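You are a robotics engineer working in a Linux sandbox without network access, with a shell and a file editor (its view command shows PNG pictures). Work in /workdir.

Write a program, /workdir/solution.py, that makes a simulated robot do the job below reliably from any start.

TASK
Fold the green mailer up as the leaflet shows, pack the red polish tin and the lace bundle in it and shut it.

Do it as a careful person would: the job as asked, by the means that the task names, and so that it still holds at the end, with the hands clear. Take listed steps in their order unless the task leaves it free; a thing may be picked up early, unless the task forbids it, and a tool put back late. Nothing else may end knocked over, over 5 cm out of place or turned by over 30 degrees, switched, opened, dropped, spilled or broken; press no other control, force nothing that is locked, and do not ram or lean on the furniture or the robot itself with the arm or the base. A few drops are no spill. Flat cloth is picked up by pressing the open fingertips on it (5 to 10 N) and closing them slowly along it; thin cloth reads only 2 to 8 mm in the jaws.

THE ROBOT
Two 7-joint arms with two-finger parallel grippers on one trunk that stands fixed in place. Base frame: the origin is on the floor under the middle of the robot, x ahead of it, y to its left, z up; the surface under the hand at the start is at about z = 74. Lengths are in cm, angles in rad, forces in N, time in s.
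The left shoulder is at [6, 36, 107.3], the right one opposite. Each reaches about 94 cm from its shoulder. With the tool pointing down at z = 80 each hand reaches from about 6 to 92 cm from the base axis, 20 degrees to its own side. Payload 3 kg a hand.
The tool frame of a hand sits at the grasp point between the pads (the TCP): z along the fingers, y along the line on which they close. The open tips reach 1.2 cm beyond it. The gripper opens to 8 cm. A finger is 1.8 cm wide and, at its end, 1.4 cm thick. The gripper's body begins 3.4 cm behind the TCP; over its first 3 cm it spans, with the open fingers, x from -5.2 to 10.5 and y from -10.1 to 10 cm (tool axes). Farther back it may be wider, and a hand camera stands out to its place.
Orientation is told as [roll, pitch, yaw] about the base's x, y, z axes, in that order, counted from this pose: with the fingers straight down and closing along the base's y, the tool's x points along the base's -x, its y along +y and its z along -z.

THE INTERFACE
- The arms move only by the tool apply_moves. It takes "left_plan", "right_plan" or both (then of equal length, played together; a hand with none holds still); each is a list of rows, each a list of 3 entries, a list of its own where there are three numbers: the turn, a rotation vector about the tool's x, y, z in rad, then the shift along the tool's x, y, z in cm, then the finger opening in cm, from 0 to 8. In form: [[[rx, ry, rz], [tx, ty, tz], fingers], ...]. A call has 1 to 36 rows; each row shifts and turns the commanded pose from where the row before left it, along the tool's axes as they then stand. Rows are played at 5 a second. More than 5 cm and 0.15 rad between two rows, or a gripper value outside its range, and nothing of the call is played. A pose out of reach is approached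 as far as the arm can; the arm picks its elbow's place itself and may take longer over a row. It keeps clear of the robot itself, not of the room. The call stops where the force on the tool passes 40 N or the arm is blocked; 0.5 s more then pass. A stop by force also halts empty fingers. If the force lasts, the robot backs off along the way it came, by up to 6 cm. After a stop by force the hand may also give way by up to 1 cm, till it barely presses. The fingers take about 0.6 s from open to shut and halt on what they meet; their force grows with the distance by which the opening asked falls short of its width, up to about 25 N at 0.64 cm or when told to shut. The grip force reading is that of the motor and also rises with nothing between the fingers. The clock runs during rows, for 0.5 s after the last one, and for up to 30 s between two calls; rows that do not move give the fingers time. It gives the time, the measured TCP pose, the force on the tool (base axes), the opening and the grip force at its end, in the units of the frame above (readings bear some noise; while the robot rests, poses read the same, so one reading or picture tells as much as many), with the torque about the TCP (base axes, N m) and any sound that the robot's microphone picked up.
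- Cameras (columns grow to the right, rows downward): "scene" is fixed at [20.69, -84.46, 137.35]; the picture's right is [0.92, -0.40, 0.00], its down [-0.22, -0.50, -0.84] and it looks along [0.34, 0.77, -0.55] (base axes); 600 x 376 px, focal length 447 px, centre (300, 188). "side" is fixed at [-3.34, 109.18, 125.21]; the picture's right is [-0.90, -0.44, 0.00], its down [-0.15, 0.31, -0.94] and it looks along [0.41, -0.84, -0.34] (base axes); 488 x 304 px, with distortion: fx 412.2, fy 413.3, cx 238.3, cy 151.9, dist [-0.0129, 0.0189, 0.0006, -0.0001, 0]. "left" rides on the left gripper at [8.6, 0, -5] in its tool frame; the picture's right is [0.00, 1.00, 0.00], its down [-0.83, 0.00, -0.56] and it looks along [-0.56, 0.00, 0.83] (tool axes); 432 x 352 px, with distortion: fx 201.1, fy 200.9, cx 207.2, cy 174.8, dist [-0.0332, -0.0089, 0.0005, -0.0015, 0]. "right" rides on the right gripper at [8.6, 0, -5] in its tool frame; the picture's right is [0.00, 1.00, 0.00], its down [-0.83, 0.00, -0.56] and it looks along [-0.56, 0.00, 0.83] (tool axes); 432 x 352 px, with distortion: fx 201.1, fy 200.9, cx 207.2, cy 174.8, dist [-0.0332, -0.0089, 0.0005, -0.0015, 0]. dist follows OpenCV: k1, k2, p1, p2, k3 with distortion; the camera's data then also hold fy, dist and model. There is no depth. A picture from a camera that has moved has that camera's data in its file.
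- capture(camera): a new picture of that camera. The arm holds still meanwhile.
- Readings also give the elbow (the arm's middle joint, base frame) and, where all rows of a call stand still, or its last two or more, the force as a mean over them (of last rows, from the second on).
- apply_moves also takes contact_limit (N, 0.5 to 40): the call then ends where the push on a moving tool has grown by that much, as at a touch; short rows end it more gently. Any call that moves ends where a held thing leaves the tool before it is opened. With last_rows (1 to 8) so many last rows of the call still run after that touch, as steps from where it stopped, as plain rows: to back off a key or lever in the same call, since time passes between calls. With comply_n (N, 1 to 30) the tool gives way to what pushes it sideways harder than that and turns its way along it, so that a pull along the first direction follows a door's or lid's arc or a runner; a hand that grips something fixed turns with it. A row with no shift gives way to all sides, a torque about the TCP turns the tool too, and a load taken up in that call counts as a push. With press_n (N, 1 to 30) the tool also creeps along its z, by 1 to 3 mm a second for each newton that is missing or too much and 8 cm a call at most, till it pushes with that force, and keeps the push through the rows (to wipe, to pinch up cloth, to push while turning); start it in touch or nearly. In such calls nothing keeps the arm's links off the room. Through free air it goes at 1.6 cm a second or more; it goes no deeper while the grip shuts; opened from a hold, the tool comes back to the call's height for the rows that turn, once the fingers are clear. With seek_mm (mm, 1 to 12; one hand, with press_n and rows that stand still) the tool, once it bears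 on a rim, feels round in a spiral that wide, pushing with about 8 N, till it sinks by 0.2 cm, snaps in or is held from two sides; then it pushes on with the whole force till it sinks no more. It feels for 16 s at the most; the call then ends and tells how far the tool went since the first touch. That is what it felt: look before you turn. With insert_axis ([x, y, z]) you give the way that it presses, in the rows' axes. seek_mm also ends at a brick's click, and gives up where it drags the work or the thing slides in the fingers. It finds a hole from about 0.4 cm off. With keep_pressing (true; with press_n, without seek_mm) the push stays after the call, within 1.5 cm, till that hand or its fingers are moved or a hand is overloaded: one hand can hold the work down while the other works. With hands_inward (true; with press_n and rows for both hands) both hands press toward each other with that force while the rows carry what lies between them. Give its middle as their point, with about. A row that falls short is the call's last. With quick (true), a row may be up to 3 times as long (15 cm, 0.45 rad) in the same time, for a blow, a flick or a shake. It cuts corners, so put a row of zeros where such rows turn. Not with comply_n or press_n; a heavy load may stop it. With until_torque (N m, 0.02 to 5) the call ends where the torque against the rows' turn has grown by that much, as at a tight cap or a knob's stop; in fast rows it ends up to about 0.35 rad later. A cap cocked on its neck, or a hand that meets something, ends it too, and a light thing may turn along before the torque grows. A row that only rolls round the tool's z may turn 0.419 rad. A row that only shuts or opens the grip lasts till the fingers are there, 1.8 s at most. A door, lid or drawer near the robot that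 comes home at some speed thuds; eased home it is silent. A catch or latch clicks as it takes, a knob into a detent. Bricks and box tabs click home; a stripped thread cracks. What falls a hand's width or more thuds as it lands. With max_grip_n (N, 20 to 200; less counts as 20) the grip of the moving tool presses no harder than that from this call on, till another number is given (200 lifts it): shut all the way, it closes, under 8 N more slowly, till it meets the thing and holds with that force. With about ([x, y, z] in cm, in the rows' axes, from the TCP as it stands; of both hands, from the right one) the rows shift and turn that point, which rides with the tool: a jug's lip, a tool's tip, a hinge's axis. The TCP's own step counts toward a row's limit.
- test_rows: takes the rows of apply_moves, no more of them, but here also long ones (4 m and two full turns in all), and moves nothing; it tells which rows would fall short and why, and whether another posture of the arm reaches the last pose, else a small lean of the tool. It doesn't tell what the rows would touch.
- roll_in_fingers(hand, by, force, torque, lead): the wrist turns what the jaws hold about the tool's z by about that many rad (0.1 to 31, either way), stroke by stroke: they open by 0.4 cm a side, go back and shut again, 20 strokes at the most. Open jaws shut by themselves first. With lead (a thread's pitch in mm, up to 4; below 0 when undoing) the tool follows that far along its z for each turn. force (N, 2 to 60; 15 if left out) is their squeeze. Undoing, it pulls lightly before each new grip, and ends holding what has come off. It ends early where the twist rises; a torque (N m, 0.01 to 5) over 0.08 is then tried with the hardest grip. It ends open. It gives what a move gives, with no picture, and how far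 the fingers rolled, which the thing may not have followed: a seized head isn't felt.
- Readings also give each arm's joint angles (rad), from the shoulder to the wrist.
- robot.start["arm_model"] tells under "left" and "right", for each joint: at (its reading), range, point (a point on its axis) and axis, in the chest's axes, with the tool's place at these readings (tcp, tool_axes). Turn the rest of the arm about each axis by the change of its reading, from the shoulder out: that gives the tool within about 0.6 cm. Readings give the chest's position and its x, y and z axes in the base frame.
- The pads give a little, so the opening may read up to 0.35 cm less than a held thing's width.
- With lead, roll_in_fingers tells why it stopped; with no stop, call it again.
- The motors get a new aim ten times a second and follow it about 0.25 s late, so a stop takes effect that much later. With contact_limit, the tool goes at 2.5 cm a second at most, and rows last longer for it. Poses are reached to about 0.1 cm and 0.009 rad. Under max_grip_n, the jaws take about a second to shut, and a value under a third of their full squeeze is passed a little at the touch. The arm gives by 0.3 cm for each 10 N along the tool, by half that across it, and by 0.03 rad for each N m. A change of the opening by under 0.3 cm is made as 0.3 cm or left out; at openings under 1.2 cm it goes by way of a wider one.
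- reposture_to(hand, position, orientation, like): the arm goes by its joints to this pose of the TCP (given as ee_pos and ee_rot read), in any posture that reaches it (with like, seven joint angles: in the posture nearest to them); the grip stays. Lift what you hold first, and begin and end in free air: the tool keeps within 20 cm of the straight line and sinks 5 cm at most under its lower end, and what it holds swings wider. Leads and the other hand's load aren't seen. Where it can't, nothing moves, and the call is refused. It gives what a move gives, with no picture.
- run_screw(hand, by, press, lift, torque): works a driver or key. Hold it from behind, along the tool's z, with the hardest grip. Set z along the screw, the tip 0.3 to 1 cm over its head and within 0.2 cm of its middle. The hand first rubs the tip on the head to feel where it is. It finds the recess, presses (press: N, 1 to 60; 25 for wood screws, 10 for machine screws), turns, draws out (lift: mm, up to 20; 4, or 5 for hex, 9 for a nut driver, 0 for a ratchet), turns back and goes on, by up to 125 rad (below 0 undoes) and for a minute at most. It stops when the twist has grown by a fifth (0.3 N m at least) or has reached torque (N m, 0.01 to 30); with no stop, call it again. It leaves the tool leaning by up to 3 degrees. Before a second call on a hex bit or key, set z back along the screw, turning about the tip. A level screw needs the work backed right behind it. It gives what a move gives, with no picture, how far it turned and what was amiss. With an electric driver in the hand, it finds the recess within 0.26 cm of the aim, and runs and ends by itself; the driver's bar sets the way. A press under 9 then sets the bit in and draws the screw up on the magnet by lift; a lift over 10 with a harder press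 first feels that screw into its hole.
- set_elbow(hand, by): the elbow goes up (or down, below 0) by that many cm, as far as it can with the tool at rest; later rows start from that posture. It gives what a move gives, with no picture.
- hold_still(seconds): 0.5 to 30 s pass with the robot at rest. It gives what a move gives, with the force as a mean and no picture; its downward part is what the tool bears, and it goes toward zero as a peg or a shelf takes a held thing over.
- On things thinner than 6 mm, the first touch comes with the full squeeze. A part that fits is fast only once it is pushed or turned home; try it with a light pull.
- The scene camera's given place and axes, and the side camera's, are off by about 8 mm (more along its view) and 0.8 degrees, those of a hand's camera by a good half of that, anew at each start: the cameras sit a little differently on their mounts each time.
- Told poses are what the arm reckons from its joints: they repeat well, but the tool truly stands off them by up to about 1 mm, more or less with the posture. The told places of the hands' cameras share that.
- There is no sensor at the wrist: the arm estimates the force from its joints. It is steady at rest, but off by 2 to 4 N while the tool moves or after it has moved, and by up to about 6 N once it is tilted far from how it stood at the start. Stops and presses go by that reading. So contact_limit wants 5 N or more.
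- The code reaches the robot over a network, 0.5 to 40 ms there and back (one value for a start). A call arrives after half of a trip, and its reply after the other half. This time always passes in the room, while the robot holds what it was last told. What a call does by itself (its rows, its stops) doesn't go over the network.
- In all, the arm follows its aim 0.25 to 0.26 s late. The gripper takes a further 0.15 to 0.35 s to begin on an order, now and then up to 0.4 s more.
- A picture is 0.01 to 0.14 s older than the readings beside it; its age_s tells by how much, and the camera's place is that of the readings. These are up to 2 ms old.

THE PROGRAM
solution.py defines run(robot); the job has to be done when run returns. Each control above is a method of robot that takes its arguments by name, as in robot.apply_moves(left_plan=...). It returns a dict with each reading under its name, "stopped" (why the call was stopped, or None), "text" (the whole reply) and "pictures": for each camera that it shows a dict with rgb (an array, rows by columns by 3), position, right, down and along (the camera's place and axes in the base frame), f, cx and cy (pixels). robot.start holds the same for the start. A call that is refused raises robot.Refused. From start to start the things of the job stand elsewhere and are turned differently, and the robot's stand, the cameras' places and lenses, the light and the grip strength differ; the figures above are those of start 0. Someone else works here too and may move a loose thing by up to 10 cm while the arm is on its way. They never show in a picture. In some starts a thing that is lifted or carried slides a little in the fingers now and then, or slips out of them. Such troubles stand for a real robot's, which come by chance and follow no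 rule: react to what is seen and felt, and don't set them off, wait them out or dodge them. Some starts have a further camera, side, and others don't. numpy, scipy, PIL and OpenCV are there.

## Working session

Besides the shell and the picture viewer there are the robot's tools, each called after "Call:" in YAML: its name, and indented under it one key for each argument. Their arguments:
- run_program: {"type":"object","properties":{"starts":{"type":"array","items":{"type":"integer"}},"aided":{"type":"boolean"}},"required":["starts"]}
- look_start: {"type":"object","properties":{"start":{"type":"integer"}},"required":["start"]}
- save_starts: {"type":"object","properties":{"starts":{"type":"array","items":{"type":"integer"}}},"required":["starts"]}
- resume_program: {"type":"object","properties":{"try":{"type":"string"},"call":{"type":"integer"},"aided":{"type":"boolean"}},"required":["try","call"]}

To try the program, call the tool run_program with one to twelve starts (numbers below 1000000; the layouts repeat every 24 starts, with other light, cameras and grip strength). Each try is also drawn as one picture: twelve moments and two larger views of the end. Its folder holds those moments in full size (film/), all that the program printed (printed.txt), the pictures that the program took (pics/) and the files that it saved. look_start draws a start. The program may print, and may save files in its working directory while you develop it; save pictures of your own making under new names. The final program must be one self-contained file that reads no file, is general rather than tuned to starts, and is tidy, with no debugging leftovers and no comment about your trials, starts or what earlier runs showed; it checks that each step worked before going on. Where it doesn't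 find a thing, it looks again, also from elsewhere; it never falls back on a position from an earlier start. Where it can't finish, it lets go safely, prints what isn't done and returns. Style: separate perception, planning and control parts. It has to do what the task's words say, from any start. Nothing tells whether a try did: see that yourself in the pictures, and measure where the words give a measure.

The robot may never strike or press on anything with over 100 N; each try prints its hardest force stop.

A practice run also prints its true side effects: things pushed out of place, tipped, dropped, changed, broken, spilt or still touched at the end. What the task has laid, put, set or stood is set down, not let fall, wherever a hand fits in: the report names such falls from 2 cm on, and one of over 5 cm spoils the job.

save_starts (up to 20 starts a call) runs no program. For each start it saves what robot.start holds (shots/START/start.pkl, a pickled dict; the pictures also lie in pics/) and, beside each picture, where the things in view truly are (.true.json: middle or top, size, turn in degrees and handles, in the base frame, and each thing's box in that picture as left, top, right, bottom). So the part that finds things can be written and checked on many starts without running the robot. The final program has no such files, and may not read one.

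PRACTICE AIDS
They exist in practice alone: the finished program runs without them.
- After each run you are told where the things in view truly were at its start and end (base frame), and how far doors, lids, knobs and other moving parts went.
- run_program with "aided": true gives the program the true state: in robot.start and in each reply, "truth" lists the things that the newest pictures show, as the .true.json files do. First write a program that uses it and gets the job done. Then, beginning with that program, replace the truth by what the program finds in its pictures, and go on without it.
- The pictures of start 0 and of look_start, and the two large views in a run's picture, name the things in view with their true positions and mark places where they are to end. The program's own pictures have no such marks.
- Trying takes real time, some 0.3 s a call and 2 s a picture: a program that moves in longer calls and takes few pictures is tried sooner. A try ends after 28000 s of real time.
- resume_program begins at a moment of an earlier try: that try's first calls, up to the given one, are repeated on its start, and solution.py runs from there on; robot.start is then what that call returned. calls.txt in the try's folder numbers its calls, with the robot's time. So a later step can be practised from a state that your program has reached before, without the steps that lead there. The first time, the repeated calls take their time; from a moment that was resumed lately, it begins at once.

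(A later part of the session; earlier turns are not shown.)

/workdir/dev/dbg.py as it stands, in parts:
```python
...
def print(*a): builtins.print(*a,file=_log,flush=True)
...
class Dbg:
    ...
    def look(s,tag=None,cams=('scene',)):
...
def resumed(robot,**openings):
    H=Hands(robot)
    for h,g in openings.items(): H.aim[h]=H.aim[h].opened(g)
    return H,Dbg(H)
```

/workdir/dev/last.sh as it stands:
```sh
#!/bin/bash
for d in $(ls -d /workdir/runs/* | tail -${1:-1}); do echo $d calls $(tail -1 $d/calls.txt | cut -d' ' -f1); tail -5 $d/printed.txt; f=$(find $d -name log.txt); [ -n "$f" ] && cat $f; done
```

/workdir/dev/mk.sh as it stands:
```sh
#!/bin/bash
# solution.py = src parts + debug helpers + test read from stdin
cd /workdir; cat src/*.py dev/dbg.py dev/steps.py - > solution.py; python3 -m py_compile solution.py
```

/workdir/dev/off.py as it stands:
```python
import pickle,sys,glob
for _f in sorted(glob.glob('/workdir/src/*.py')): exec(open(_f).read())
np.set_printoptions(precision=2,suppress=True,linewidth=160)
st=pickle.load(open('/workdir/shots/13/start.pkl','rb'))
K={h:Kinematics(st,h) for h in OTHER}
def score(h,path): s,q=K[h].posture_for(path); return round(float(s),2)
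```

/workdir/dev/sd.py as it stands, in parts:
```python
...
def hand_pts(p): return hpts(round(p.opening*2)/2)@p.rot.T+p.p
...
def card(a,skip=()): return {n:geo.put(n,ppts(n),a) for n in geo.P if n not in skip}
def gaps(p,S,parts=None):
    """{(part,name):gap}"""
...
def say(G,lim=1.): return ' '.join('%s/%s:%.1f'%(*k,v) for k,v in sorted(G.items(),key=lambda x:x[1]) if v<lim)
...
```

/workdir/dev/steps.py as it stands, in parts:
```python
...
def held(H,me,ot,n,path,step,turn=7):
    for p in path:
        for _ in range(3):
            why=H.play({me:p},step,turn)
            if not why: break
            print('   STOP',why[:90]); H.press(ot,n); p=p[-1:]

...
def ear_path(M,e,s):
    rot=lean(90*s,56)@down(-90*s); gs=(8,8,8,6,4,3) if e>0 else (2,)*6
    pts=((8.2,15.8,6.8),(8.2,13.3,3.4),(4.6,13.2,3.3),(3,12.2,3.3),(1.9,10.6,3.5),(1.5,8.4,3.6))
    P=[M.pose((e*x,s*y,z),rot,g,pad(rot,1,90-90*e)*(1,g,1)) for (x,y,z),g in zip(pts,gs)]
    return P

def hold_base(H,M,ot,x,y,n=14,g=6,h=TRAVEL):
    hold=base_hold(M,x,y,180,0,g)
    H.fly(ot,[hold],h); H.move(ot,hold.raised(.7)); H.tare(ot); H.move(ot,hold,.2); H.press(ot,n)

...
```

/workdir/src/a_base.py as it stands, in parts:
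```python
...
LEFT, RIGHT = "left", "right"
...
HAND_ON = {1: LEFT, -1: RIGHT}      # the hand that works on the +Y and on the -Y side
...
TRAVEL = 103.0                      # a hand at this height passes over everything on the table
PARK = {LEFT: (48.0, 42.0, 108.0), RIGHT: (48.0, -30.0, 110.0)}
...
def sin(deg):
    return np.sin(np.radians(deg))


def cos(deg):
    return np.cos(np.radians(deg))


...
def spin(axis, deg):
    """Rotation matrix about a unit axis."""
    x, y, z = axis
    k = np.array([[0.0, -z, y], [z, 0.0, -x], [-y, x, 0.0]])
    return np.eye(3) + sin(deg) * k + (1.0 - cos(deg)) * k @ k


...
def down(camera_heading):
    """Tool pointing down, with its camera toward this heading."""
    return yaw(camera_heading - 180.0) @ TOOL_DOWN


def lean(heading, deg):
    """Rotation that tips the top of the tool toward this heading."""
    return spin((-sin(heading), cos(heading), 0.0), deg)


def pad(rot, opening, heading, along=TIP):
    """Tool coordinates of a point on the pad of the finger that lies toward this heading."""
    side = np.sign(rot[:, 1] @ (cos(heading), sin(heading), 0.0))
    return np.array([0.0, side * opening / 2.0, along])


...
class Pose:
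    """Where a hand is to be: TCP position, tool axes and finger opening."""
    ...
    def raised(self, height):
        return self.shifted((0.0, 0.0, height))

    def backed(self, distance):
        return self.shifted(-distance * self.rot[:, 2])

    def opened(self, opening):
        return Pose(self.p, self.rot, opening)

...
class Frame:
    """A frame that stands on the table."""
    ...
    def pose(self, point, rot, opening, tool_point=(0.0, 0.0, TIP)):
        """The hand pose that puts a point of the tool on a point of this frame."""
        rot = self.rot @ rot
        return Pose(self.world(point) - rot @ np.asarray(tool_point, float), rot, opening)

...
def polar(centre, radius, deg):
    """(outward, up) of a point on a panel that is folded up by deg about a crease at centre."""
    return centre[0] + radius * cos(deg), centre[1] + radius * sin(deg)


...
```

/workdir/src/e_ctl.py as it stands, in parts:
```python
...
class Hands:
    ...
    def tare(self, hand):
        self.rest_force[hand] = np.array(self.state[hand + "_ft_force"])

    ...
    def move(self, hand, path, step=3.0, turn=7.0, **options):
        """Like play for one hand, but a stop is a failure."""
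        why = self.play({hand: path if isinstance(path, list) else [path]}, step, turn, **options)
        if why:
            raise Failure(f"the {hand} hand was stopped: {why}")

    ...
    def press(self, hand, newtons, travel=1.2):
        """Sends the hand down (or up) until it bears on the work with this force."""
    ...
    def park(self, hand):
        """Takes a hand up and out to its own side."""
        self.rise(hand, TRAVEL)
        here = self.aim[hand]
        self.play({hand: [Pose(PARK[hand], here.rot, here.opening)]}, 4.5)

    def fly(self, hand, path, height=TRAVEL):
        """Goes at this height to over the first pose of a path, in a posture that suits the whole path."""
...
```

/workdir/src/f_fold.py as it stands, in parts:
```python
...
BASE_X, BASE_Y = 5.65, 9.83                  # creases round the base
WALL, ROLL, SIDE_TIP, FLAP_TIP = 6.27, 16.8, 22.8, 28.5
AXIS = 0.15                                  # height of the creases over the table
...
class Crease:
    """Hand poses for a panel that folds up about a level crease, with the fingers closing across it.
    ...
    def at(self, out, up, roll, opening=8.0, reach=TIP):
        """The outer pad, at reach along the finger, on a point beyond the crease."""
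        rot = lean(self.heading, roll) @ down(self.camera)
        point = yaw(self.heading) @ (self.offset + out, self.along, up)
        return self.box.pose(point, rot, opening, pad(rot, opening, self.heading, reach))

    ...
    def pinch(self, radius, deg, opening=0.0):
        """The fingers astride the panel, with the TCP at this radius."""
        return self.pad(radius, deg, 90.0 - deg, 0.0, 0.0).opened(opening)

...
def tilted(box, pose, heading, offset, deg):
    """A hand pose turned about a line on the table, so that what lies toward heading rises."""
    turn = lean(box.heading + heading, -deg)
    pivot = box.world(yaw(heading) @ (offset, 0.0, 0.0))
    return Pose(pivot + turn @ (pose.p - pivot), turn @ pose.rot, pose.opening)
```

Call:
resume_program:
  try: "033_start13"
  call: 91
  aided: true

```text
start 13: the program ran to its end; ended at 199 s after 80 calls; force stops 1, the hardest at 40 N; side effects: wm box is still touched; picture: runs/036_start13/film.png
truly, at the start (base frame, cm): green mailer middle [51.3, 9.3, 74.1], turned -83.0 degrees; red polish tin middle [58.0, 37.8, 75.0], turned -47.0 degrees; green mailer inside top [51.7, 9.4, 74.3], turned -83.0 degrees; lace bundle middle [46.5, -24.9, 74.8], turned -71.0 degrees; green mailer right back ear middle [61.3, -1.5, 74.1], turned to 0.0 degrees (shut 90.0, open 0.0); green mailer right inner wall middle [53.7, -10.4, 74.1], turned to 0.0 degrees (shut 90.0, open 0.0); green mailer right wall top middle [53.3, -7.0, 74.1], turned to 0.0 degrees (shut 90.0, open 0.0); green mailer right lid wing middle [70.0, 0.5, 74.1], turned to 0.0 degrees (shut 90.0, open 0.0); green mailer right outer wall middle [52.8, -3.6, 74.1], turned to -0.0 degrees (shut 90.0, open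 0.0); green mailer left inner wall middle [48.8, 29.1, 74.1], turned to 0.0 degrees (shut 90.0, open 0.0); green mailer left wall top middle [49.2, 25.7, 74.1], turned to 0.0 degrees (shut 90.0, open 0.0); green mailer left back ear middle [58.4, 22.3, 74.1], turned to 0.0 degrees (shut 90.0, open 0.0); green mailer left outer wall middle [49.7, 22.2, 74.1], turned to -0.0 degrees (shut 90.0, open 0.0); leaflet middle [84.8, -32.5, 87.3], turned -77.0 degrees; green mailer left lid wing middle [67.3, 22.4, 74.1], turned to 0.0 degrees (shut 90.0, open 0.0); green mailer right front ear middle [44.1, -3.6, 74.1], turned to -0.0 degrees (shut 90.0, open 0.0)
truly, at the end (base frame, cm): green mailer middle [44.3, 12.2, 74.1], turned -90.0 degrees; green mailer inside top [44.7, 12.2, 74.3], turned -90.0 degrees; lace bundle middle [46.5, -24.9, 74.8], turned -71.0 degrees; green mailer right front ear middle [36.7, 0.2, 76.4], turned to 1.3 degrees (shut 90.0, open 0.0); green mailer front wall middle [36.5, 12.2, 76.4], turned to 46.4 degrees (shut 90.0, open 0.0); green mailer left front ear middle [37.9, 23.1, 77.7], turned to 54.5 degrees (shut 90.0, open 0.0); green mailer left outer wall middle [44.2, 25.2, 74.3], turned to 1.8 degrees (shut 90.0, open 0.0); green mailer right wall top middle [44.4, -4.3, 74.2], turned to 1.1 degrees (shut 90.0, open 0.0); green mailer right outer wall middle [44.4, -0.8, 74.2], turned to 0.0 degrees (shut 90.0, open 0.0); green mailer back wall middle [51.5, 12.3, 76.9], turned to 59.6 degrees (shut 90.0, open 0.0); green mailer left back ear middle [49.6, 23.2, 77.8], turned to 54.4 degrees (shut 90.0, open 0.0); green mailer right inner wall middle [44.4, -7.7, 74.3], turned to 0.8 degrees (shut 90.0, open 0.0); green mailer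 left wall top middle [44.1, 28.7, 74.4], turned to 8.4 degrees (shut 90.0, open 0.0); green mailer right back ear middle [49.8, 1.4, 77.8], turned to 55.5 degrees (shut 90.0, open 0.0); green mailer left inner wall middle [44.1, 31.9, 75.6], turned to 11.3 degrees (shut 90.0, open 0.0); green mailer lid middle [55.3, 12.3, 84.6], turned to 7.0 degrees (shut 90.0, open 0.0)
truly, parts that move: green mailer right back ear turns from 90 (shut) to 0 (open) degrees: 0 at the start, -0.8 to 113.6 on the way, 55.5 at the end; green mailer right inner wall turns from 90 (shut) to 0 (open) degrees: 0 at the start, 0 to 0.8 on the way, 0.8 at the end; green mailer right wall top turns from 90 (shut) to 0 (open) degrees: 0 at the start, 0 to 1.2 on the way, 1.1 at the end; green mailer right lid wing turns from 90 (shut) to 0 (open) degrees: 0 at the start, -19.5 to 0 on the way, -17.3 at the end; green mailer right outer wall turns from 90 (shut) to 0 (open) degrees: -0 at the start, -0 to -0 on the way, 0 at the end; green mailer left inner wall turns from 90 (shut) to 0 (open) degrees: 0 at the start, 0 to 13.3 on the way, 11.3 at the end; green mailer left wall top turns from 90 (shut) to 0 (open) degrees: 0 at the start, 0 to 10.3 on the way, 8.4 at the end; green mailer left back ear turns from 90 (shut) to 0 (open) degrees: 0 at the start, -1.4 to 110.9 on the way, 54.4 at the end
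```

```bash
cd /workdir; dev/last.sh
```

```text
/workdir/runs/036_start13 calls 171
ears | bw=66 fw=60 lid=8 rlw=-17 | 43.7 11.5 z74.1 yaw-2 tilt0 | L[-1  2  0]/7.99 R[ 0  1 -1]/6.98 t121
   fly right 0.66 0.47 [-1.53  1.17  2.08  2.32 -0.93  1.63  0.95]
   fly left 0.54 0.46 [-0.71 -0.1   0.2   2.27  0.8   1.62  0.78]
1 | bw=89 fw=60 lbe=22 lid=8 liw=11 lwt=8 | 43.7 11.5 z74.1 yaw-2 tilt0 | L[3 1 1]/7.99 R[ 0 -1 13]/5.98 t148
1 | bw=84 fw=60 lbe=56 lid=7 liw=11 lwt=8 | 43.7 11.5 z74.1 yaw-2 tilt0 | L[2 2 1]/6.01 R[ 0 -1 13]/5.98 t149
1 | bw=68 fw=60 lbe=85 liw=11 lwt=8 | 43.7 11.5 z74.1 yaw-2 tilt0 | L[ 0  2 -1]/4.03 R[ 0 -1 13]/5.98 t150
1 | bw=68 fw=60 lbe=111 lid=7 liw=11 lwt=8 | 43.7 11.5 z74.1 yaw-2 tilt0 | L[ 0  5 -1]/3.02 R[ 0 -1 13]/5.98 t151
free | bw=62 fw=60 lbe=54 liw=11 lwt=8 | 43.7 11.5 z74.1 yaw-2 tilt0 | L[1 0 0]/3.02 R[ 0 -1 13]/5.98 t153
-1 | bw=62 fw=80 lbe=54 lfe=28 liw=11 lwt=8 | 43.7 11.5 z74.1 yaw-2 tilt0 | L[-4 -1  2]/2.05 R[ 0 -1 13]/5.98 t157
-1 | bw=62 fw=70 lbe=54 lfe=60 liw=11 lwt=8 | 43.7 11.5 z74.1 yaw-2 tilt0 | L[-1  1  0]/2.02 R[ 0 -1 13]/5.98 t158
-1 | bw=62 fw=61 lbe=54 lfe=85 liw=11 lwt=8 | 43.7 11.5 z74.1 yaw-2 tilt0 | L[0 2 0]/2.02 R[ 0  0 12]/5.98 t159
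-1 | bw=61 fw=61 lbe=58 lfe=112 liw=11 lwt=8 | 43.7 11.5 z74.1 yaw-2 tilt0 | L[-1  4  1]/2.02 R[ 0 -1 12]/5.98 t160
free | bw=60 fw=56 lbe=54 lfe=55 liw=11 lwt=8 | 43.7 11.5 z74.1 yaw-2 tilt0 | L[ 0 -1  0]/2.02 R[ 0 -2 13]/5.98 t162
ears | bw=60 fw=56 lbe=54 lfe=55 lid=7 liw=11 lwt=8 rlw=-17 | 43.7 11.5 z74.1 yaw-2 tilt0 | L[ 0  0 -2]/2.02 R[ 1  1 -1]/5.98 t163
   fly left 0.57 0.14 [-1.82  1.18  2.05  2.36 -0.96  1.6   0.6 ]
   fly right 0.39 -0.02 [-0.45 -0.31  0.2   2.45  1.01  1.45  0.95]
1 | bw=92 fw=56 lbe=54 lfe=55 lwt=8 rbe=19 rlw=-17 | 43.7 11.5 z74.1 yaw-2 tilt0 | L[-2  1 14]/6.01 R[ 1 -1 -1]/7.99 t191
1 | bw=91 fw=56 lbe=54 lfe=55 lwt=8 rbe=53 rlw=-17 | 43.7 11.5 z74.1 yaw-2 tilt0 | L[-2  1 14]/6.01 R[ 0 -2  0]/6.01 t192
1 | bw=68 fw=56 lbe=54 lfe=55 liw=11 lwt=8 rbe=85 rlw=-17 | 43.7 11.5 z74.1 yaw-2 tilt0 | L[-2  0 14]/6.01 R[ 0 -2  0]/4.03 t193
1 | bw=66 fw=56 lbe=54 lfe=55 lwt=8 rbe=114 rlw=-20 | 43.7 11.5 z74.1 yaw-2 tilt0 | L[-2  0 13]/6.01 R[ 0 -2 -1]/3.02 t195
free | bw=60 fw=56 lbe=54 lfe=55 lwt=8 rbe=56 rlw=-17 | 43.7 11.5 z74.1 yaw-2 tilt0 | L[-2  0 13]/6.01 R[-1  0  0]/3.02 t196
Traceback (most recent call last):
  File "solution.py", line 422, in run
    try: f(robot)
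         ~^^^^^^^
  File "solution.py", line 505, in run
    ears(H,D,1); ears(H,D,-1); D.look('end',('scene','left','right'))
                 ~~~~^^^^^^^^
  File "solution.py", line 497, in ears
    H.move(me,P[:2],2)
    ~~~~~~^^^^^^^^^^^^
  File "solution.py", line 281, in move
    raise Failure(f"the {hand} hand was stopped: {why}")
<run_path>.Failure: the right hand was stopped: stopped in row 4 (left hand): the force on the tool passed its limit at 40 N (the readings are from after the stop); the commanded pose is now the measured one
```

```bash
cd /workdir
sed -i 's/pts=((8.2,15.8,6.8),(8.2,13.3,3.4)/pts=((9.5,15.8,6.8),(9.5,13.3,3.4)/' dev/steps.py
cat >> dev/steps.py <<'E'

def side_handle(H,D,s,x=0,cam=180):
    M=D.look(); me,ot=HAND_ON[s],HAND_ON[-s]
    C=Crease(M,90*s,ROLL,-s*x,cam)
    H.fly(me,[C.at(6.8,1,3),C.pad(5.7,55,35)],88); H.move(me,C.at(6.8,1,3)); H.tare(me); H.move(me,C.at(6.8,-.05,2.6),.25)
    H.move(me,C.at(5.65,-.05,2.6),.2); H.move(me,[C.at(5.6,.6,2.6),C.at(5.45,1.5,2.6)],.4); D.look('lift')
    H.move(me,[C.at(6.5,1.5,2.6),C.at(6.5,-.05,2.6)],.5); C.box=D.look('down')
    H.press(ot,20); H.move(me,C.at(5.82,-.05,2.6),.2)
    held(H,me,ot,20,[[C.at(5.82-h*h/22,h,2.6+h*3) for h in (.5,1,1.5,2,2.5,3)]],.5); D.look('up3')
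    H.move(me,[C.at(4.6,3.8,20),C.at(3.8,4.5,28),C.pad(5.7,55,35)],.6); D.look('up')
    H.move(me,[C.pad(6.5,35,35),C.pad(8,25,35),C.pad(8,25,35).raised(7)],1.5); D.look('handle')

def wedge_path(M,s,end):
    return [M.pose((0,s*y,z),lean(90*s,t)@down(-90*s),2) for y,z,t in ((25,.9,48),(20.5,.95,48),(17,1.4,50),(14,2.4,54),(11.8,3.8,56),(10.3,4.45,56),(end,4.45,56))]

def raise_side(H,D,s,end):
    M=D.look(); me,ot=HAND_ON[s],HAND_ON[-s]; P=wedge_path(M,s,end)
    H.fly(me,P,88); H.move(me,P[0].raised(1)); H.move(me,P[0],.4); H.tare(me); H.press(ot,21)
    for p in P[1:]: held(H,me,ot,21,[[p]],.8); D.look('wedge',('scene',me))
    H.move(me,[P[-3],P[-3].backed(10)],2); D.look('raised',('scene',me))
E
sed -i 's/hold=base_hold(M,x,y,180,0,g)/hold=base_hold(M,x,y,180,0 if x<-1 else -4,g)/' dev/steps.py
tail -6 runs/036_start13/calls.txt
dev/mk.sh <<'E'
@guarded
def run(robot):
    H,D=resumed(robot); M=D.look('s'); s=-1; me,ot=RIGHT,LEFT; H.rest_force[ot]=np.array(H.state['left_ft_force'])-(0,0,13)
    P=ear_path(M,-1,s); H.move(me,[P[0].raised(1)]+P[:2],2); H.move(me,P[2:],.8); H.move(me,P[-1].backed(7).raised(2),2); D.look('ears done')
    H.move(ot,H.aim[ot].raised(1)); hold_base(H,M,ot,0,4.5,h=76)
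    side_handle(H,D,-1); raise_side(H,D,-1,8.15)
    H.park(RIGHT); H.park(LEFT); M=D.look('right up'); hold_base(H,M,RIGHT,0,-2); raise_side(H,D,1,9.6)
    H.park(RIGHT); D.look('end',('scene','left','right'))
E
```

```text
166 194.6 s capture
167 196.1 s apply_moves
168 196.1 s capture
169 196.1 s capture
170 197.2 s apply_moves
171 198.9 s apply_moves
```

Call:
resume_program:
  try: "036_start13"
  call: 169
  aided: true

```text
start 13: the program ran to its end; ended at 315 s after 112 calls; force stops 3, the hardest at 81 N; side effects: none; picture: runs/037_start13/film.png
truly, at the start (base frame, cm): green mailer middle [51.3, 9.3, 74.1], turned -83.0 degrees; red polish tin middle [58.0, 37.8, 75.0], turned -47.0 degrees; green mailer inside top [51.7, 9.4, 74.3], turned -83.0 degrees; lace bundle middle [46.5, -24.9, 74.8], turned -71.0 degrees; green mailer right back ear middle [61.3, -1.5, 74.1], turned to 0.0 degrees (shut 90.0, open 0.0); green mailer right inner wall middle [53.7, -10.4, 74.1], turned to 0.0 degrees (shut 90.0, open 0.0); green mailer right wall top middle [53.3, -7.0, 74.1], turned to 0.0 degrees (shut 90.0, open 0.0); green mailer right lid wing middle [70.0, 0.5, 74.1], turned to 0.0 degrees (shut 90.0, open 0.0); green mailer right outer wall middle [52.8, -3.6, 74.1], turned to -0.0 degrees (shut 90.0, open 0.0); green mailer left inner wall middle [48.8, 29.1, 74.1], turned to 0.0 degrees (shut 90.0, open 0.0); green mailer left wall top middle [49.2, 25.7, 74.1], turned to 0.0 degrees (shut 90.0, open 0.0); green mailer left back ear middle [58.4, 22.3, 74.1], turned to 0.0 degrees (shut 90.0, open 0.0); green mailer left outer wall middle [49.7, 22.2, 74.1], turned to -0.0 degrees (shut 90.0, open 0.0); leaflet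 middle [84.8, -32.5, 87.3], turned -77.0 degrees; green mailer left lid wing middle [67.3, 22.4, 74.1], turned to 0.0 degrees (shut 90.0, open 0.0); green mailer right front ear middle [44.1, -3.6, 74.1], turned to -0.0 degrees (shut 90.0, open 0.0)
truly, at the end (base frame, cm): green mailer middle [44.3, 5.5, 74.1], turned -89.0 degrees; red polish tin middle [58.0, 37.8, 75.0], turned -47.0 degrees; green mailer inside top [44.7, 5.5, 74.3], turned -89.0 degrees; lace bundle middle [46.8, -24.7, 74.8], turned -71.0 degrees; green mailer left inner wall middle [44.1, 23.7, 79.5], turned to 13.8 degrees (shut 90.0, open 0.0); green mailer left wall top middle [44.1, 21.4, 77.0], turned to 10.8 degrees (shut 90.0, open 0.0); green mailer left outer wall middle [44.2, 18.2, 75.5], turned to 24.4 degrees (shut 90.0, open 0.0); green mailer left back ear middle [49.8, 16.5, 77.8], turned to 54.5 degrees (shut 90.0, open 0.0); green mailer left front ear middle [38.4, 16.4, 77.8], turned to 54.6 degrees (shut 90.0, open 0.0); green mailer left lid wing middle [55.8, 16.7, 84.3], turned to 0.3 degrees (shut 90.0, open 0.0); green mailer back wall middle [51.7, 5.6, 76.8], turned to 56.3 degrees (shut 90.0, open 0.0); green mailer lid middle [56.0, 5.7, 84.3], turned to 7.0 degrees (shut 90.0, open 0.0); green mailer front wall middle [36.8, 5.4, 76.6], turned to 52.9 degrees (shut 90.0, open 0.0); green mailer tuck flap middle [59.6, 5.7, 91.7], turned to 1.2 degrees (shut 90.0, open 0.0); green mailer right lid wing middle [56.7, -5.2, 84.0], turned to -17.3 degrees (shut 90.0, open 0.0); green mailer right back ear middle [50.1, -5.3, 77.8], turned to 55.0 degrees (shut 90.0, open 0.0)
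truly, parts that move: green mailer right back ear turns from 90 (shut) to 0 (open) degrees: 0 at the start, -0.8 to 113.4 on the way, 55 at the end; green mailer right inner wall turns from 90 (shut) to 0 (open) degrees: 0 at the start, 0 to 3.8 on the way, 0.4 at the end; green mailer right wall top turns from 90 (shut) to 0 (open) degrees: 0 at the start, 0 to 4.1 on the way, 0.2 at the end; green mailer right lid wing turns from 90 (shut) to 0 (open) degrees: 0 at the start, -19.4 to 0 on the way, -17.3 at the end; green mailer right outer wall turns from 90 (shut) to 0 (open) degrees: -0 at the start, -0 to 2.8 on the way, 0.2 at the end; green mailer left inner wall turns from 90 (shut) to 0 (open) degrees: 0 at the start, 0 to 18.2 on the way, 13.8 at the end; green mailer left wall top turns from 90 (shut) to 0 (open) degrees: 0 at the start, 0 to 20.7 on the way, 10.8 at the end; green mailer left back ear turns from 90 (shut) to 0 (open) degrees: 0 at the start, -1.4 to 110.9 on the way, 54.5 at the end
```

```bash
cd /workdir; dev/last.sh
```

```text
/workdir/runs/037_start13 calls 281
s | bw=60 fw=56 lbe=54 lfe=55 lwt=8 rbe=56 rlw=-17 | 43.7 11.5 z74.1 yaw-2 tilt0 | L[-2  4 15]/6.01 R[0 0 0]/3.02 t195
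ears done | bw=59 fw=56 lbe=54 lfe=42 lwt=8 rbe=56 rfe=55 rlw=-17 | 43.7 11.5 z74.1 yaw-2 tilt0 | L[ 0 -1 13]/6.01 R[ 1 -1 -1]/2.02 t203
   fly right 0.37 -0.08 [-1.56  1.18  2.08  2.33 -0.91  1.59  0.94]
lift | bw=59 fw=56 lbe=54 lfe=42 lid=7 lwt=8 rbe=56 rfe=55 riw=4 row=3 rwt=4 | 44.0 11.5 z74.1 yaw-2 tilt0 | L[-1  4 14]/5.94 R[ 0 -7  1]/7.99 t225
down | bw=59 fw=56 lbe=54 lfe=42 lid=7 lwt=8 rbe=56 rfe=55 | 44.0 11.5 z74.1 yaw-2 tilt0 | L[ 0  3 14]/5.94 R[-1  1  4]/7.99 t227
up3 | bw=59 fw=56 lbe=54 lfe=42 lid=7 lwt=8 rbe=56 rfe=55 | 44.0 11.5 z74.1 yaw-2 tilt0 | L[-2  5 20]/5.94 R[0 0 0]/7.99 t232
up | bw=59 fw=56 lbe=54 lfe=42 lwt=8 rbe=56 rfe=55 rlw=-17 | 44.0 11.5 z74.1 yaw-2 tilt0 | L[-2  4 20]/5.94 R[-1  0  0]/7.99 t235
handle | bw=59 fw=56 lbe=54 lfe=42 lid=7 liw=11 lwt=8 rbe=56 rfe=55 | 44.0 11.5 z74.1 yaw-2 tilt0 | L[-1  4 20]/5.94 R[ 1 -2  0]/7.99 t237
   fly right 0.41 -0.03 [-0.4  -0.34  0.2   2.45  0.91  1.36  1.03]
   STOP stopped in row 5 (right hand): the force on the tool passed its limit at 81 N (the reading
wedge | bw=59 fw=56 lbe=54 lfe=42 lid=7 liw=11 low=2 lwt=8 rbe=56 rfe=55 | 44.0 11.5 z74.1 yaw-2 tilt0 | L[-2  3 19]/6.01 R[  5  -3 -20]/1.94 t252
wedge | bw=59 fw=56 lbe=54 lfe=42 lid=7 liw=11 low=2 rbe=56 rfe=55 | 44.0 11.5 z74.1 yaw-2 tilt0 | L[-2  4 18]/6.01 R[  4  -3 -20]/1.94 t254
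wedge | bw=59 fw=56 lbe=54 lfe=42 lid=7 liw=11 low=2 rbe=56 rfe=55 rlw=-17 | 44.0 11.5 z74.1 yaw-2 tilt0 | L[-3  4 19]/6.01 R[  3  -3 -20]/1.94 t255
wedge | bw=59 fw=53 lbe=54 lfe=42 lid=7 low=2 rbe=56 rfe=57 rlw=-17 | 44.0 11.5 z74.1 yaw-2 tilt0 | L[-2  3 18]/6.01 R[  4  -4 -19]/1.94 t257
wedge | bw=59 fw=53 lbe=54 lfe=42 lid=7 low=2 rbe=56 rfe=55 rlw=-17 | 44.0 11.5 z74.1 yaw-2 tilt0 | L[-2  3 18]/6.01 R[  4  -2 -20]/1.94 t258
wedge | bw=59 fw=53 lbe=54 lfe=42 lid=7 liw=11 low=2 rbe=56 rfe=55 rlw=-17 | 44.0 11.5 z74.1 yaw-2 tilt0 | L[-2  3 18]/6.01 R[  5  -2 -19]/1.94 t259
raised | bw=59 fw=53 lbe=54 lfe=42 lid=7 liw=11 low=2 rbe=56 rfe=55 rlw=-17 | 44.0 11.5 z74.1 yaw-2 tilt0 | L[-2  4 19]/6.01 R[  5  -2 -20]/1.94 t261
right up | bw=59 lbe=54 lfe=42 lid=7 liw=11 low=2 lwt=8 rlw=-17 | 44.0 11.5 z74.1 yaw-2 tilt0 | L[0 0 0]/6.01 R[  3  -2 -21]/1.94 t269
   fly right 0.72 0.49 [-1.52  1.12  2.06  2.28 -0.86  1.65  0.92]
   fly left 0.60 0.33 [-0.67 -0.16  0.2   2.29  0.73  1.53  0.82]
wedge | bw=59 fw=53 lbe=54 lfe=42 lid=7 liw=18 lwt=9 rbe=55 rfe=55 rlw=-17 | 44.2 10.9 z74.1 yaw-2 tilt0 | L[ 0 15  5]/2.02 R[-1 -7 23]/5.94 t296
wedge | bw=59 fw=53 lbe=54 lfe=42 lid=7 liw=18 low=6 lwt=21 rbe=55 rfe=55 | 44.2 10.8 z74.1 yaw-2 tilt0 | L[-4 20  0]/2.02 R[ 0 -8 23]/5.94 t297
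   STOP stopped in row 4 (right hand): the force on the tool passed its limit at 49 N (the reading
wedge | bw=59 fw=53 lbe=54 lfe=42 lid=7 liw=14 low=23 lwt=14 rbe=55 rfe=54 | 44.3 8.6 z74.1 yaw-2 tilt0 | L[ 0  1 -2]/2.02 R[-3 -8 20]/5.90 t302
wedge | bw=58 fw=53 lbe=57 lfe=54 lid=7 liw=14 low=42 lwt=14 rbe=55 rfe=54 | 44.3 8.6 z74.1 yaw-2 tilt0 | L[-4 15 10]/2.02 R[-2 -8 19]/5.90 t303
wedge | bw=57 fw=53 lbe=67 lfe=66 lid=7 liw=14 low=56 lwt=14 rbe=55 rfe=54 | 44.3 8.6 z74.1 yaw-2 tilt0 | L[-4 19 24]/2.02 R[-2 -8 19]/5.90 t304
   STOP stopped in row 1 (left hand): the force on the tool passed its limit at 45 N (the readings
wedge | bw=56 fw=53 lbe=56 lfe=55 lid=7 liw=14 low=43 lwt=12 rbe=55 rfe=54 | 44.3 5.5 z74.1 yaw1 tilt0 | L[-1  1  2]/2.02 R[-4 -8 21]/5.94 t308
raised | bw=56 fw=53 lbe=54 lfe=55 lid=7 liw=14 low=24 lwt=11 rbe=55 rfe=54 | 44.3 5.5 z74.1 yaw1 tilt0 | L[0 0 0]/2.02 R[-4 -8 21]/5.94 t310
end | bw=56 fw=53 lbe=54 lfe=55 lid=7 liw=14 low=24 lwt=11 rbe=55 rlw=-17 | 44.3 5.5 z74.1 yaw1 tilt0 | L[ 0 -1 -3]/2.02 R[0 2 0]/5.98 t315
```

```bash
cd /workdir; cat > dev/mont.py <<'E'
import sys,glob,cv2,numpy as np
# usage: mont.py run pattern... -> tmp/a.png ; patterns are pic names (prefix)
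d=sorted(glob.glob('/workdir/runs/%s*'%sys.argv[1]))[-1]; fs=[f for p in sys.argv[2:] for f in sorted(glob.glob(d+'/pics/'+p+'*.png')+glob.glob(d+'/film/'+p+'*.png'))]
ims=[]
for f in fs:
    im=cv2.imread(f); im=cv2.resize(im,(int(im.shape[1]*300/im.shape[0]),300)); im=(255*(im/255.)**.75).astype(np.uint8); cv2.putText(im,f.split('/')[-1][:-4],(3,14),0,.5,(0,255,255)); ims.append(im)
rows=[];cur=[]
for im in ims:
    if sum(i.shape[1] for i in cur)+im.shape[1]>1480: rows.append(cur);cur=[]
    cur.append(im)
rows.append(cur); rows=[np.hstack(r) for r in rows]; W=max(r.shape[1] for r in rows)
cv2.imwrite('/workdir/tmp/a.png',np.vstack([np.pad(r,((0,0),(0,W-r.shape[1]),(0,0))) for r in rows]))
E
ls runs/037_start13/pics/*.png | xargs -n1 basename | tail -20 | tr '\n' ' '; python3 dev/mont.py 037 $(ls runs/037_start13/pics/*_left.png | xargs -n1 basename | tail -8 | sed 's/.png//')
```

```text
265_right.png 270_scene.png 278_scene.png 287_scene.png 288_left.png 290_scene.png 291_left.png 296_scene.png 297_left.png 299_scene.png 300_left.png 302_scene.png 303_left.png 308_scene.png 309_left.png 311_scene.png 312_left.png 315_scene.png 316_left.png 317_right.png 
```

View /workdir/tmp/a.png

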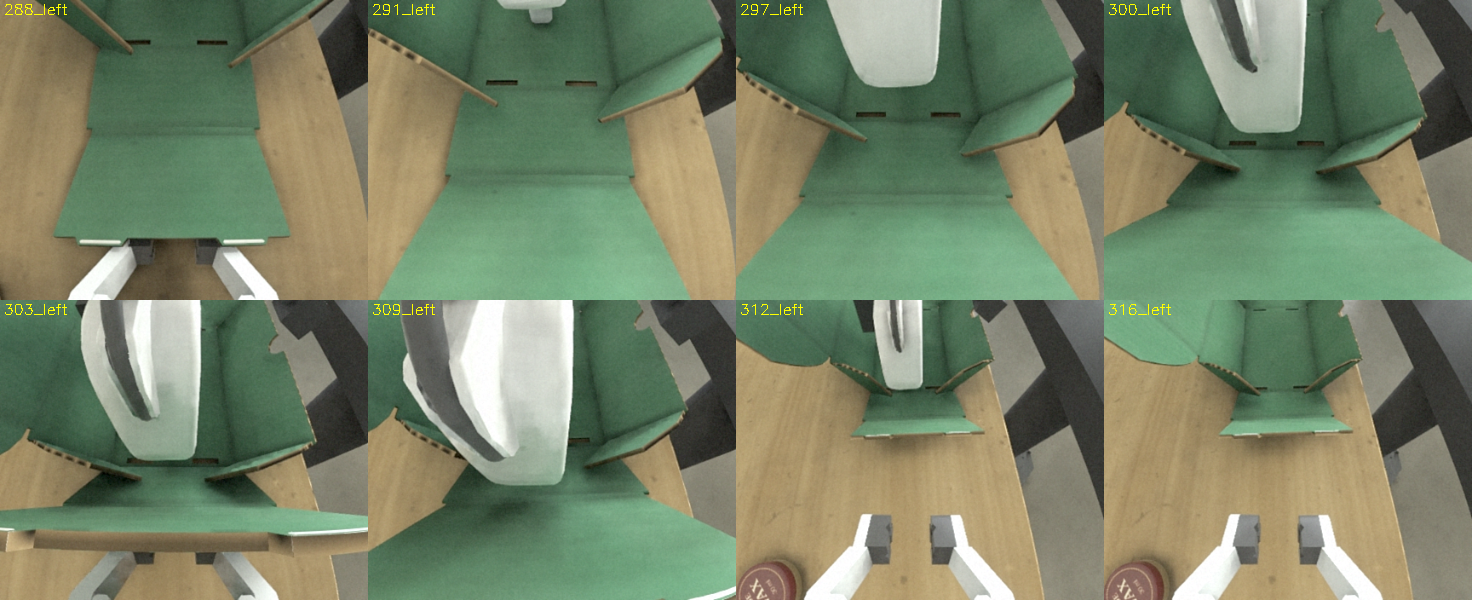

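```bash
cd /workdir
python3 - <<'E'
s=open('src/a_base.py').read()
s=s.replace('''    def opened(self''','''    def pitched(self, deg):
        """Turned about the closing line, so that the tool leans toward its camera."""
        return Pose(self.p, self.rot @ spin((0, 1, 0), -deg), self.opening)

    def opened(self''')
open('src/a_base.py','w').write(s)
s=open('dev/steps.py').read()
a=s.index('def side_handle')
s=s[:a]+'''
class Side(Crease):
    def __init__(s,M,side,x,cam): Crease.__init__(s,M,90*side,BASE_Y,-side*x,cam)
    def inner(s,a,d,g=0):
        p=polar(polar(polar((0,AXIS),6.29,a),.68,a+d/2),4.6,a+d); return s.at(*p,90-a-d,0,0).opened(g)
    def hook(s,a,d,g):
        p=polar(polar(polar((0,AXIS),6.29,a),.68,a+d/2),4.6,a+d-2); return s.at(*p,90-a-d,g,0)
    def near(s,out,up,g,roll=0):
        """inner pad tip on the point"""
        return s.at(out+g*cos(roll),up-g*sin(roll),roll,g)

def front_hold(M,s,y=6,pitch=10): 
    C=Crease(M,180,BASE_X,y*s,-90*s); return lambda t,g=0: C.pinch(4.35,t,g).pitched(pitch)

def take_front(H,D,s,y=6,pitch=10):
    M=D.look('take',('scene','left','right')); ot=HAND_ON[-s]; F=front_hold(M,s,y,pitch)
    H.fly(ot,[F(60,4).backed(5),F(60),F(90)]); H.move(ot,F(60,4).backed(5)); H.tare(ot); H.move(ot,F(60,4),1.5); H.move(ot,[F(60,1.5)]*3+[F(60)]*4); D.look('front held'); return M,F

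def raise_side(H,D,M,F,s,end,tilt=7,x=-1,cam=0):
    me,ot=HAND_ON[s],HAND_ON[-s]; C=Side(M,s,x,cam)
    hook=[C.pad(r,t,38) for r,t in ((11,14),(10.8,22),(10.6,30),(10.4,38))]; up=[C.inner(a,d) for a,d in ((38,18),(50,14),(62,10),(74,6),(86,0),(98,-8),(110,-16)) if a<end]+[C.inner(end,min(0,(90-end)*.8))]
    H.fly(me,[C.at(15,1.6,38)]+hook+up); H.move(me,C.at(15,1.6,38)); H.tare(me)
    if tilt: H.move(ot,tilted(M,F(60),90*s,-BASE_Y,tilt),1,3); D.look('tilted')
    H.move(me,C.at(11,1.6,38),1)
    if tilt: H.move(ot,F(60),1,3); D.look('propped')
    H.move(me,hook,1); D.look('hooked')
    H.move(me,[C.hook(38,18,g) for g in (8,6.5,5,3.5,2,1.5,1.5)]+[C.inner(38,18)]*3,1); D.look('pinched')
    for p in up[1:]: H.move(me,p,.8,5); D.look('raise',('scene',))
    return C
'''
open('dev/steps.py','w').write(s)
E
cat > tmp/t.py <<'E'
exec(open('/workdir/dev/sd.py').read()); exec(open('/workdir/dev/steps.py').read())
F=front_hold(O,1); 
for cam in (0,180):
  print('cam',cam); C=Side(O,1,-1 if cam==0 else 0,cam)
  for a,d in ((38,18),(62,10),(86,0),(110,-16)):
    print(a,say(gaps(C.inner(a,d),dict(card(dict(fw=60,bw=60,lid=8,lbe=max(55,a),lfe=max(55,a),low=a,liw=d/2,lwt=d/2),('liw',)),H=hand_pts(F(60)))),3))
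  for o,u,g in ((1.2,9.3,8),(-2.8,8.3,8),(-3.6,6.7,6),(-3.6,4.5,4),(-3.2,2.7,3.5),(-.85,2.7,1)):
    print(o,u,say(gaps(C.near(o,u,g),dict(card(dict(fw=90,bw=62,lid=8,lbe=90,lfe=90,low=90),('liw','lwt')),H=hand_pts(F(90)))),2))
  M=Frame((44,8,74),0)
  for s in (1,-1):
    C=Side(M,s,0,cam); print(score(HAND_ON[s],[C.at(15,1.6,38),C.inner(38,18),C.inner(110,-16),C.near(-3,3,4)]), score(HAND_ON[-s],[front_hold(M,s)(t) for t in (60,90)]))
print(say(gaps(F(60),card(dict(fw=60,bw=60,rfe=55,rbe=55),('fw',))),2),'|',say(gaps(F(90),card(dict(fw=90,bw=60,rfe=55,rbe=55),('fw',))),2))
E
python3 tmp/t.py
```

```text
cam 0
38 
62 cam/llw:2.0
86 cam/llw:2.2 cam/lid:2.3
110 body/H:0.6 cam/llw:2.1 cam/lid:2.1
1.2 9.3 cam/llw:1.5
-2.8 8.3 cam/llw:1.3 cam/lid:1.3
-3.6 6.7 body/H:0.8 cam/llw:0.8 cam/lid:0.8
-3.6 4.5 body/H:-0.1 cam/llw:0.2 f-/low:0.2 cam/lid:0.3 f-/lfe:0.6 f-/lbe:1.5
-3.2 2.7 cam/llw:-0.3 cam/lid:-0.2 body/H:-0.1 f-/low:0.1 f-/lfe:0.5 body/low:0.7 cam/lbe:0.9 body/lfe:1.0 cam/low:1.4 f-/lbe:1.5 brk/llw:1.6 blk/low:1.6 blk/fw:1.6 brk/lid:1.7 cam/bw:1.8 blk/lfe:1.9 body/lbe:1.9
-0.85 2.7 cam/llw:-0.3 cam/lid:-0.2 f-/low:-0.0 f-/lfe:0.3 f+/lfe:0.4 f+/low:0.7 body/low:0.7 body/H:0.8 cam/lbe:0.9 body/lfe:1.0 cam/low:1.4 f+/lbe:1.5 f-/lbe:1.5 brk/llw:1.6 blk/low:1.6 blk/fw:1.6 brk/lid:1.7 cam/bw:1.8 blk/lfe:1.9 body/lbe:1.9
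0.4 0.57
0.32 0.45
cam 180
38 
62 
86 
110 body/H:0.6
1.2 9.3 
-2.8 8.3 
-3.6 6.7 body/H:1.2
-3.6 4.5 f+/low:0.2 f+/lfe:0.6 body/H:0.7 f+/lbe:0.8
-3.2 2.7 f+/low:0.1 f+/lfe:0.5 f+/lbe:0.5 body/H:0.7 body/low:0.7 body/lfe:1.0 body/lbe:1.1 blk/lbe:1.4 blk/low:1.6
-0.85 2.7 f+/low:-0.0 f+/lfe:0.3 f-/lfe:0.4 f+/lbe:0.5 f-/lbe:0.5 f-/low:0.7 body/low:0.7 body/H:1.0 body/lfe:1.0 body/lbe:1.1 blk/lbe:1.4 blk/low:1.6
0.39 0.57
0.31 0.45
body/rfe:1.1 body/table:1.4 | body/rfe:1.1
```

```bash
cd /workdir; sed -i 's/tilt=7,x=-1,cam=0/tilt=7,x=0,cam=180/' dev/steps.py; dev/mk.sh <<'E'
@guarded
def run(robot):
    H,D=resumed(robot); H.park(LEFT); s=1; me,ot=LEFT,RIGHT
    M,F=take_front(H,D,s,7,12); C=raise_side(H,D,M,F,s,88,0)
    H.move(ot,[F(t) for t in (68,76,84,90)],1,4); D.look('front 90',('scene','left'))
    p=H.aim[me].opened(8); H.move(me,[p]*3+[p.raised(5)]); D.look('released',('scene','left'))
    H.move(me,[C.near(9,15,8),C.near(9,9.3,8)],2)
    for o,u,g in ((1.2,9.3,8),(-1.3,9.3,8),(-2.8,8.3,8),(-3.6,6.7,6),(-3.6,4.5,4.2),(-3.2,2.7,3.6),(-2.2,2.7,2.4),(-1.3,2.7,1.5),(-.85,2.7,.9),(-.85,2.7,0)):
        p=C.near(o,u,max(g,1)).opened(g); H.move(me,[p]*(3 if u<3 else 1),.7); D.look((o,u),('scene','left')); print('    ',H.state['left_finger_force'],[ (k,v) for k,v in H.state.items() if 'sound' in k])
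E
```

```text
(no output)
```

Call:
resume_program:
  try: "037_start13"
  call: 281
  aided: true

```text
start 13: the program ran to its end; ended at 357 s after 47 calls; force stops 5, the hardest at 80 N; side effects: wm box front is still touched; wm box left roll is still touched; wm box left inner is still touched; picture: runs/038_start13/film.png
truly, at the start (base frame, cm): green mailer middle [51.3, 9.3, 74.1], turned -83.0 degrees; red polish tin middle [58.0, 37.8, 75.0], turned -47.0 degrees; green mailer inside top [51.7, 9.4, 74.3], turned -83.0 degrees; lace bundle middle [46.5, -24.9, 74.8], turned -71.0 degrees; green mailer right back ear middle [61.3, -1.5, 74.1], turned to 0.0 degrees (shut 90.0, open 0.0); green mailer right inner wall middle [53.7, -10.4, 74.1], turned to 0.0 degrees (shut 90.0, open 0.0); green mailer right wall top middle [53.3, -7.0, 74.1], turned to 0.0 degrees (shut 90.0, open 0.0); green mailer right lid wing middle [70.0, 0.5, 74.1], turned to 0.0 degrees (shut 90.0, open 0.0); green mailer right outer wall middle [52.8, -3.6, 74.1], turned to -0.0 degrees (shut 90.0, open 0.0); green mailer left inner wall middle [48.8, 29.1, 74.1], turned to 0.0 degrees (shut 90.0, open 0.0); green mailer left wall top middle [49.2, 25.7, 74.1], turned to 0.0 degrees (shut 90.0, open 0.0); green mailer left back ear middle [58.4, 22.3, 74.1], turned to 0.0 degrees (shut 90.0, open 0.0); green mailer left outer wall middle [49.7, 22.2, 74.1], turned to -0.0 degrees (shut 90.0, open 0.0); leaflet middle [84.8, -32.5, 87.3], turned -77.0 degrees; green mailer left lid wing middle [67.3, 22.4, 74.1], turned to 0.0 degrees (shut 90.0, open 0.0); green mailer right front ear middle [44.1, -3.6, 74.1], turned to -0.0 degrees (shut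 90.0, open 0.0)
truly, at the end (base frame, cm): green mailer middle [44.4, 6.1, 74.2], turned -91.0 degrees; red polish tin middle [58.0, 37.8, 75.0], turned -47.0 degrees; green mailer inside top [44.8, 6.1, 74.3], turned -91.0 degrees; lace bundle middle [46.7, -24.7, 74.8], turned -71.0 degrees; green mailer left inner wall middle [44.5, 13.8, 81.1], turned to 75.5 degrees (shut 90.0, open 0.0); green mailer left wall top middle [44.6, 17.0, 80.7], turned to 24.4 degrees (shut 90.0, open 0.0); green mailer right front ear middle [40.5, -4.8, 77.2], turned to 54.4 degrees (shut 90.0, open 0.0); green mailer left outer wall middle [44.6, 16.5, 77.3], turned to 79.0 degrees (shut 90.0, open 0.0); green mailer left front ear middle [41.4, 15.7, 77.2], turned to 88.6 degrees (shut 90.0, open 0.0); green mailer front wall middle [38.7, 6.2, 77.3], turned to 89.4 degrees (shut 90.0, open 0.0); green mailer left back ear middle [50.0, 15.8, 78.1], turned to 82.5 degrees (shut 90.0, open 0.0); green mailer right outer wall middle [44.1, -6.9, 74.2], turned to 0.2 degrees (shut 90.0, open 0.0); green mailer right wall top middle [44.0, -10.4, 74.2], turned to -0.0 degrees (shut 90.0, open 0.0); green mailer right back ear middle [49.9, -5.0, 77.8], turned to 55.1 degrees (shut 90.0, open 0.0); green mailer left lid wing middle [56.7, 16.8, 84.0], turned to 0.3 degrees (shut 90.0, open 0.0); green mailer back wall middle [51.9, 5.9, 76.7], turned to 53.8 degrees (shut 90.0, open 0.0)
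truly, parts that move: green mailer right back ear turns from 90 (shut) to 0 (open) degrees: 0 at the start, 0 to 80.4 on the way, 55.1 at the end; green mailer right inner wall turns from 90 (shut) to 0 (open) degrees: 0 at the start, 0 to 3.8 on the way, 0 at the end; green mailer right wall top turns from 90 (shut) to 0 (open) degrees: 0 at the start, 0 to 4.1 on the way, -0 at the end; green mailer right lid wing turns from 90 (shut) to 0 (open) degrees: 0 at the start, -17.3 to 0 on the way, -17.2 at the end; green mailer right outer wall turns from 90 (shut) to 0 (open) degrees: -0 at the start, -0 to 2.9 on the way, 0.2 at the end; green mailer left inner wall turns from 90 (shut) to 0 (open) degrees: 0 at the start, 0 to 85.9 on the way, 75.5 at the end; green mailer left wall top turns from 90 (shut) to 0 (open) degrees: 0 at the start, 0 to 29.6 on the way, 24.4 at the end; green mailer left back ear turns from 90 (shut) to 0 (open) degrees: 0 at the start, 0 to 87.7 on the way, 82.5 at the end
```

```bash
cd /workdir; dev/last.sh
```

```text
/workdir/runs/038_start13 calls 328
take | lbe=54 lfe=55 liw=10 low=32 lwt=11 rbe=55 rfe=54 rlw=-17 | 44.2 6.2 z74.1 yaw-1 tilt0 | L[-1  1  2]/2.02 R[ 1  0 -2]/5.98 t316
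front held | bw=54 fw=60 lbe=54 lfe=55 lid=6 low=32 rbe=55 rfe=54 rlw=-17 | 44.1 6.1 z74.2 yaw-1 tilt0 | L[-2  1  2]/2.02 R[ 1  0 -1]/0.29 t325
   fly left 0.27 0.27 [-1.99  1.22  1.88  2.35 -0.48  1.3   0.29]
hooked | fw=60 lbe=54 lfe=55 liw=11 low=30 lwt=10 rbe=55 rfe=54 | 44.2 6.1 z74.2 yaw-1 tilt0 | L[-1  2 -2]/7.99 R[1 0 0]/0.29 t335
pinched | fw=60 lbe=54 lfe=55 liw=11 low=36 lwt=8 rbe=55 rfe=54 | 44.1 6.1 z74.2 yaw-1 tilt0 | L[ 2 -1 -1]/0.29 R[2 1 0]/0.29 t337
raise | fw=60 lbe=59 lfe=62 liw=8 low=47 lwt=8 rbe=55 rfe=54 | 44.2 6.1 z74.2 yaw-1 tilt0 | L[ 0  2 -1]/0.29 R[ 2 -1  0]/0.29 t338
raise | fw=60 lbe=69 lfe=71 liw=6 low=59 lwt=7 rbe=55 rfe=54 | 44.1 6.0 z74.2 yaw-1 tilt0 | L[ 2  3 -1]/0.29 R[ 1 -1  0]/0.29 t340
raise | fw=60 lbe=77 lfe=78 liw=4 low=71 lwt=6 rbe=55 rfe=54 | 44.1 6.0 z74.2 yaw-1 tilt0 | L[0 4 0]/0.29 R[ 1 -2  0]/0.29 t341
raise | fw=60 lbe=84 lfe=85 low=82 lwt=4 rbe=55 rfe=54 | 44.2 6.0 z74.2 yaw-1 tilt0 | L[2 5 1]/0.29 R[ 1 -1  1]/0.29 t342
raise | fw=60 lbe=86 lfe=86 low=84 lwt=4 rbe=55 rfe=54 | 44.2 6.0 z74.2 yaw-1 tilt0 | L[1 5 1]/0.29 R[ 2 -2  1]/0.29 t342
front 90 | fw=89 lbe=86 lfe=89 low=85 lwt=4 rbe=55 rfe=54 | 44.2 6.0 z74.2 yaw-1 tilt0 | L[0 4 2]/0.29 R[ 0 -3 -1]/0.29 t345
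released | fw=89 lbe=54 lfe=84 liw=12 low=41 lwt=11 rbe=55 rfe=54 | 44.3 6.1 z74.2 yaw-1 tilt1 | L[ 0  2 -2]/7.99 R[ 1  1 -1]/0.29 t347
(1.2, 9.3) | fw=88 lbe=55 lfe=84 liw=65 low=42 lwt=30 rbe=55 rfe=54 | 44.3 6.1 z74.2 yaw-1 tilt1 | L[1 5 1]/7.99 R[ 1  1 -1]/0.29 t352
     0.0 []
(-1.3, 9.3) | fw=89 lbe=69 lfe=87 liw=64 low=59 lwt=28 rbe=55 rfe=54 | 44.3 6.1 z74.2 yaw-1 tilt1 | L[2 3 0]/7.99 R[ 1  0 -1]/0.29 t354
     0.0 []
(-2.8, 8.3) | fw=89 lbe=74 lfe=87 liw=71 low=67 lwt=28 rbe=55 rfe=54 | 44.3 6.1 z74.2 yaw-1 tilt1 | L[1 2 1]/7.99 R[1 1 0]/0.29 t355
     0.1 []
(-3.6, 6.7) | bw=53 fw=89 lbe=88 lfe=88 liw=86 low=78 lwt=15 rbe=55 rfe=54 | 44.3 6.1 z74.2 yaw-1 tilt0 | L[-3 -3 14]/6.12 R[ 3  3 -4]/0.29 t356
     2.7 []
ast):
  File "solution.py", line 426, in run
    try: f(robot)
         ~^^^^^^^
  File "solution.py", line 544, in run
    p=C.near(o,u,max(g,1)).opened(g); H.move(me,[p]*(3 if u<3 else 1),.7); D.look((o,u),('scene','left')); print('    ',H.state['left_finger_force'],[ (k,v) for k,v in H.state.items() if 'sound' in k])
                                      ~~~~~~^^^^^^^^^^^^^^^^^^^^^^^^^^^^^
  File "solution.py", line 285, in move
    raise Failure(f"the {hand} hand was stopped: {why}")
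<run_path>.Failure: the left hand was stopped: stopped in row 3 (left hand): the force on the tool passed its limit at 54 N (the readings are from after the stop); the commanded pose is now the measured one
```

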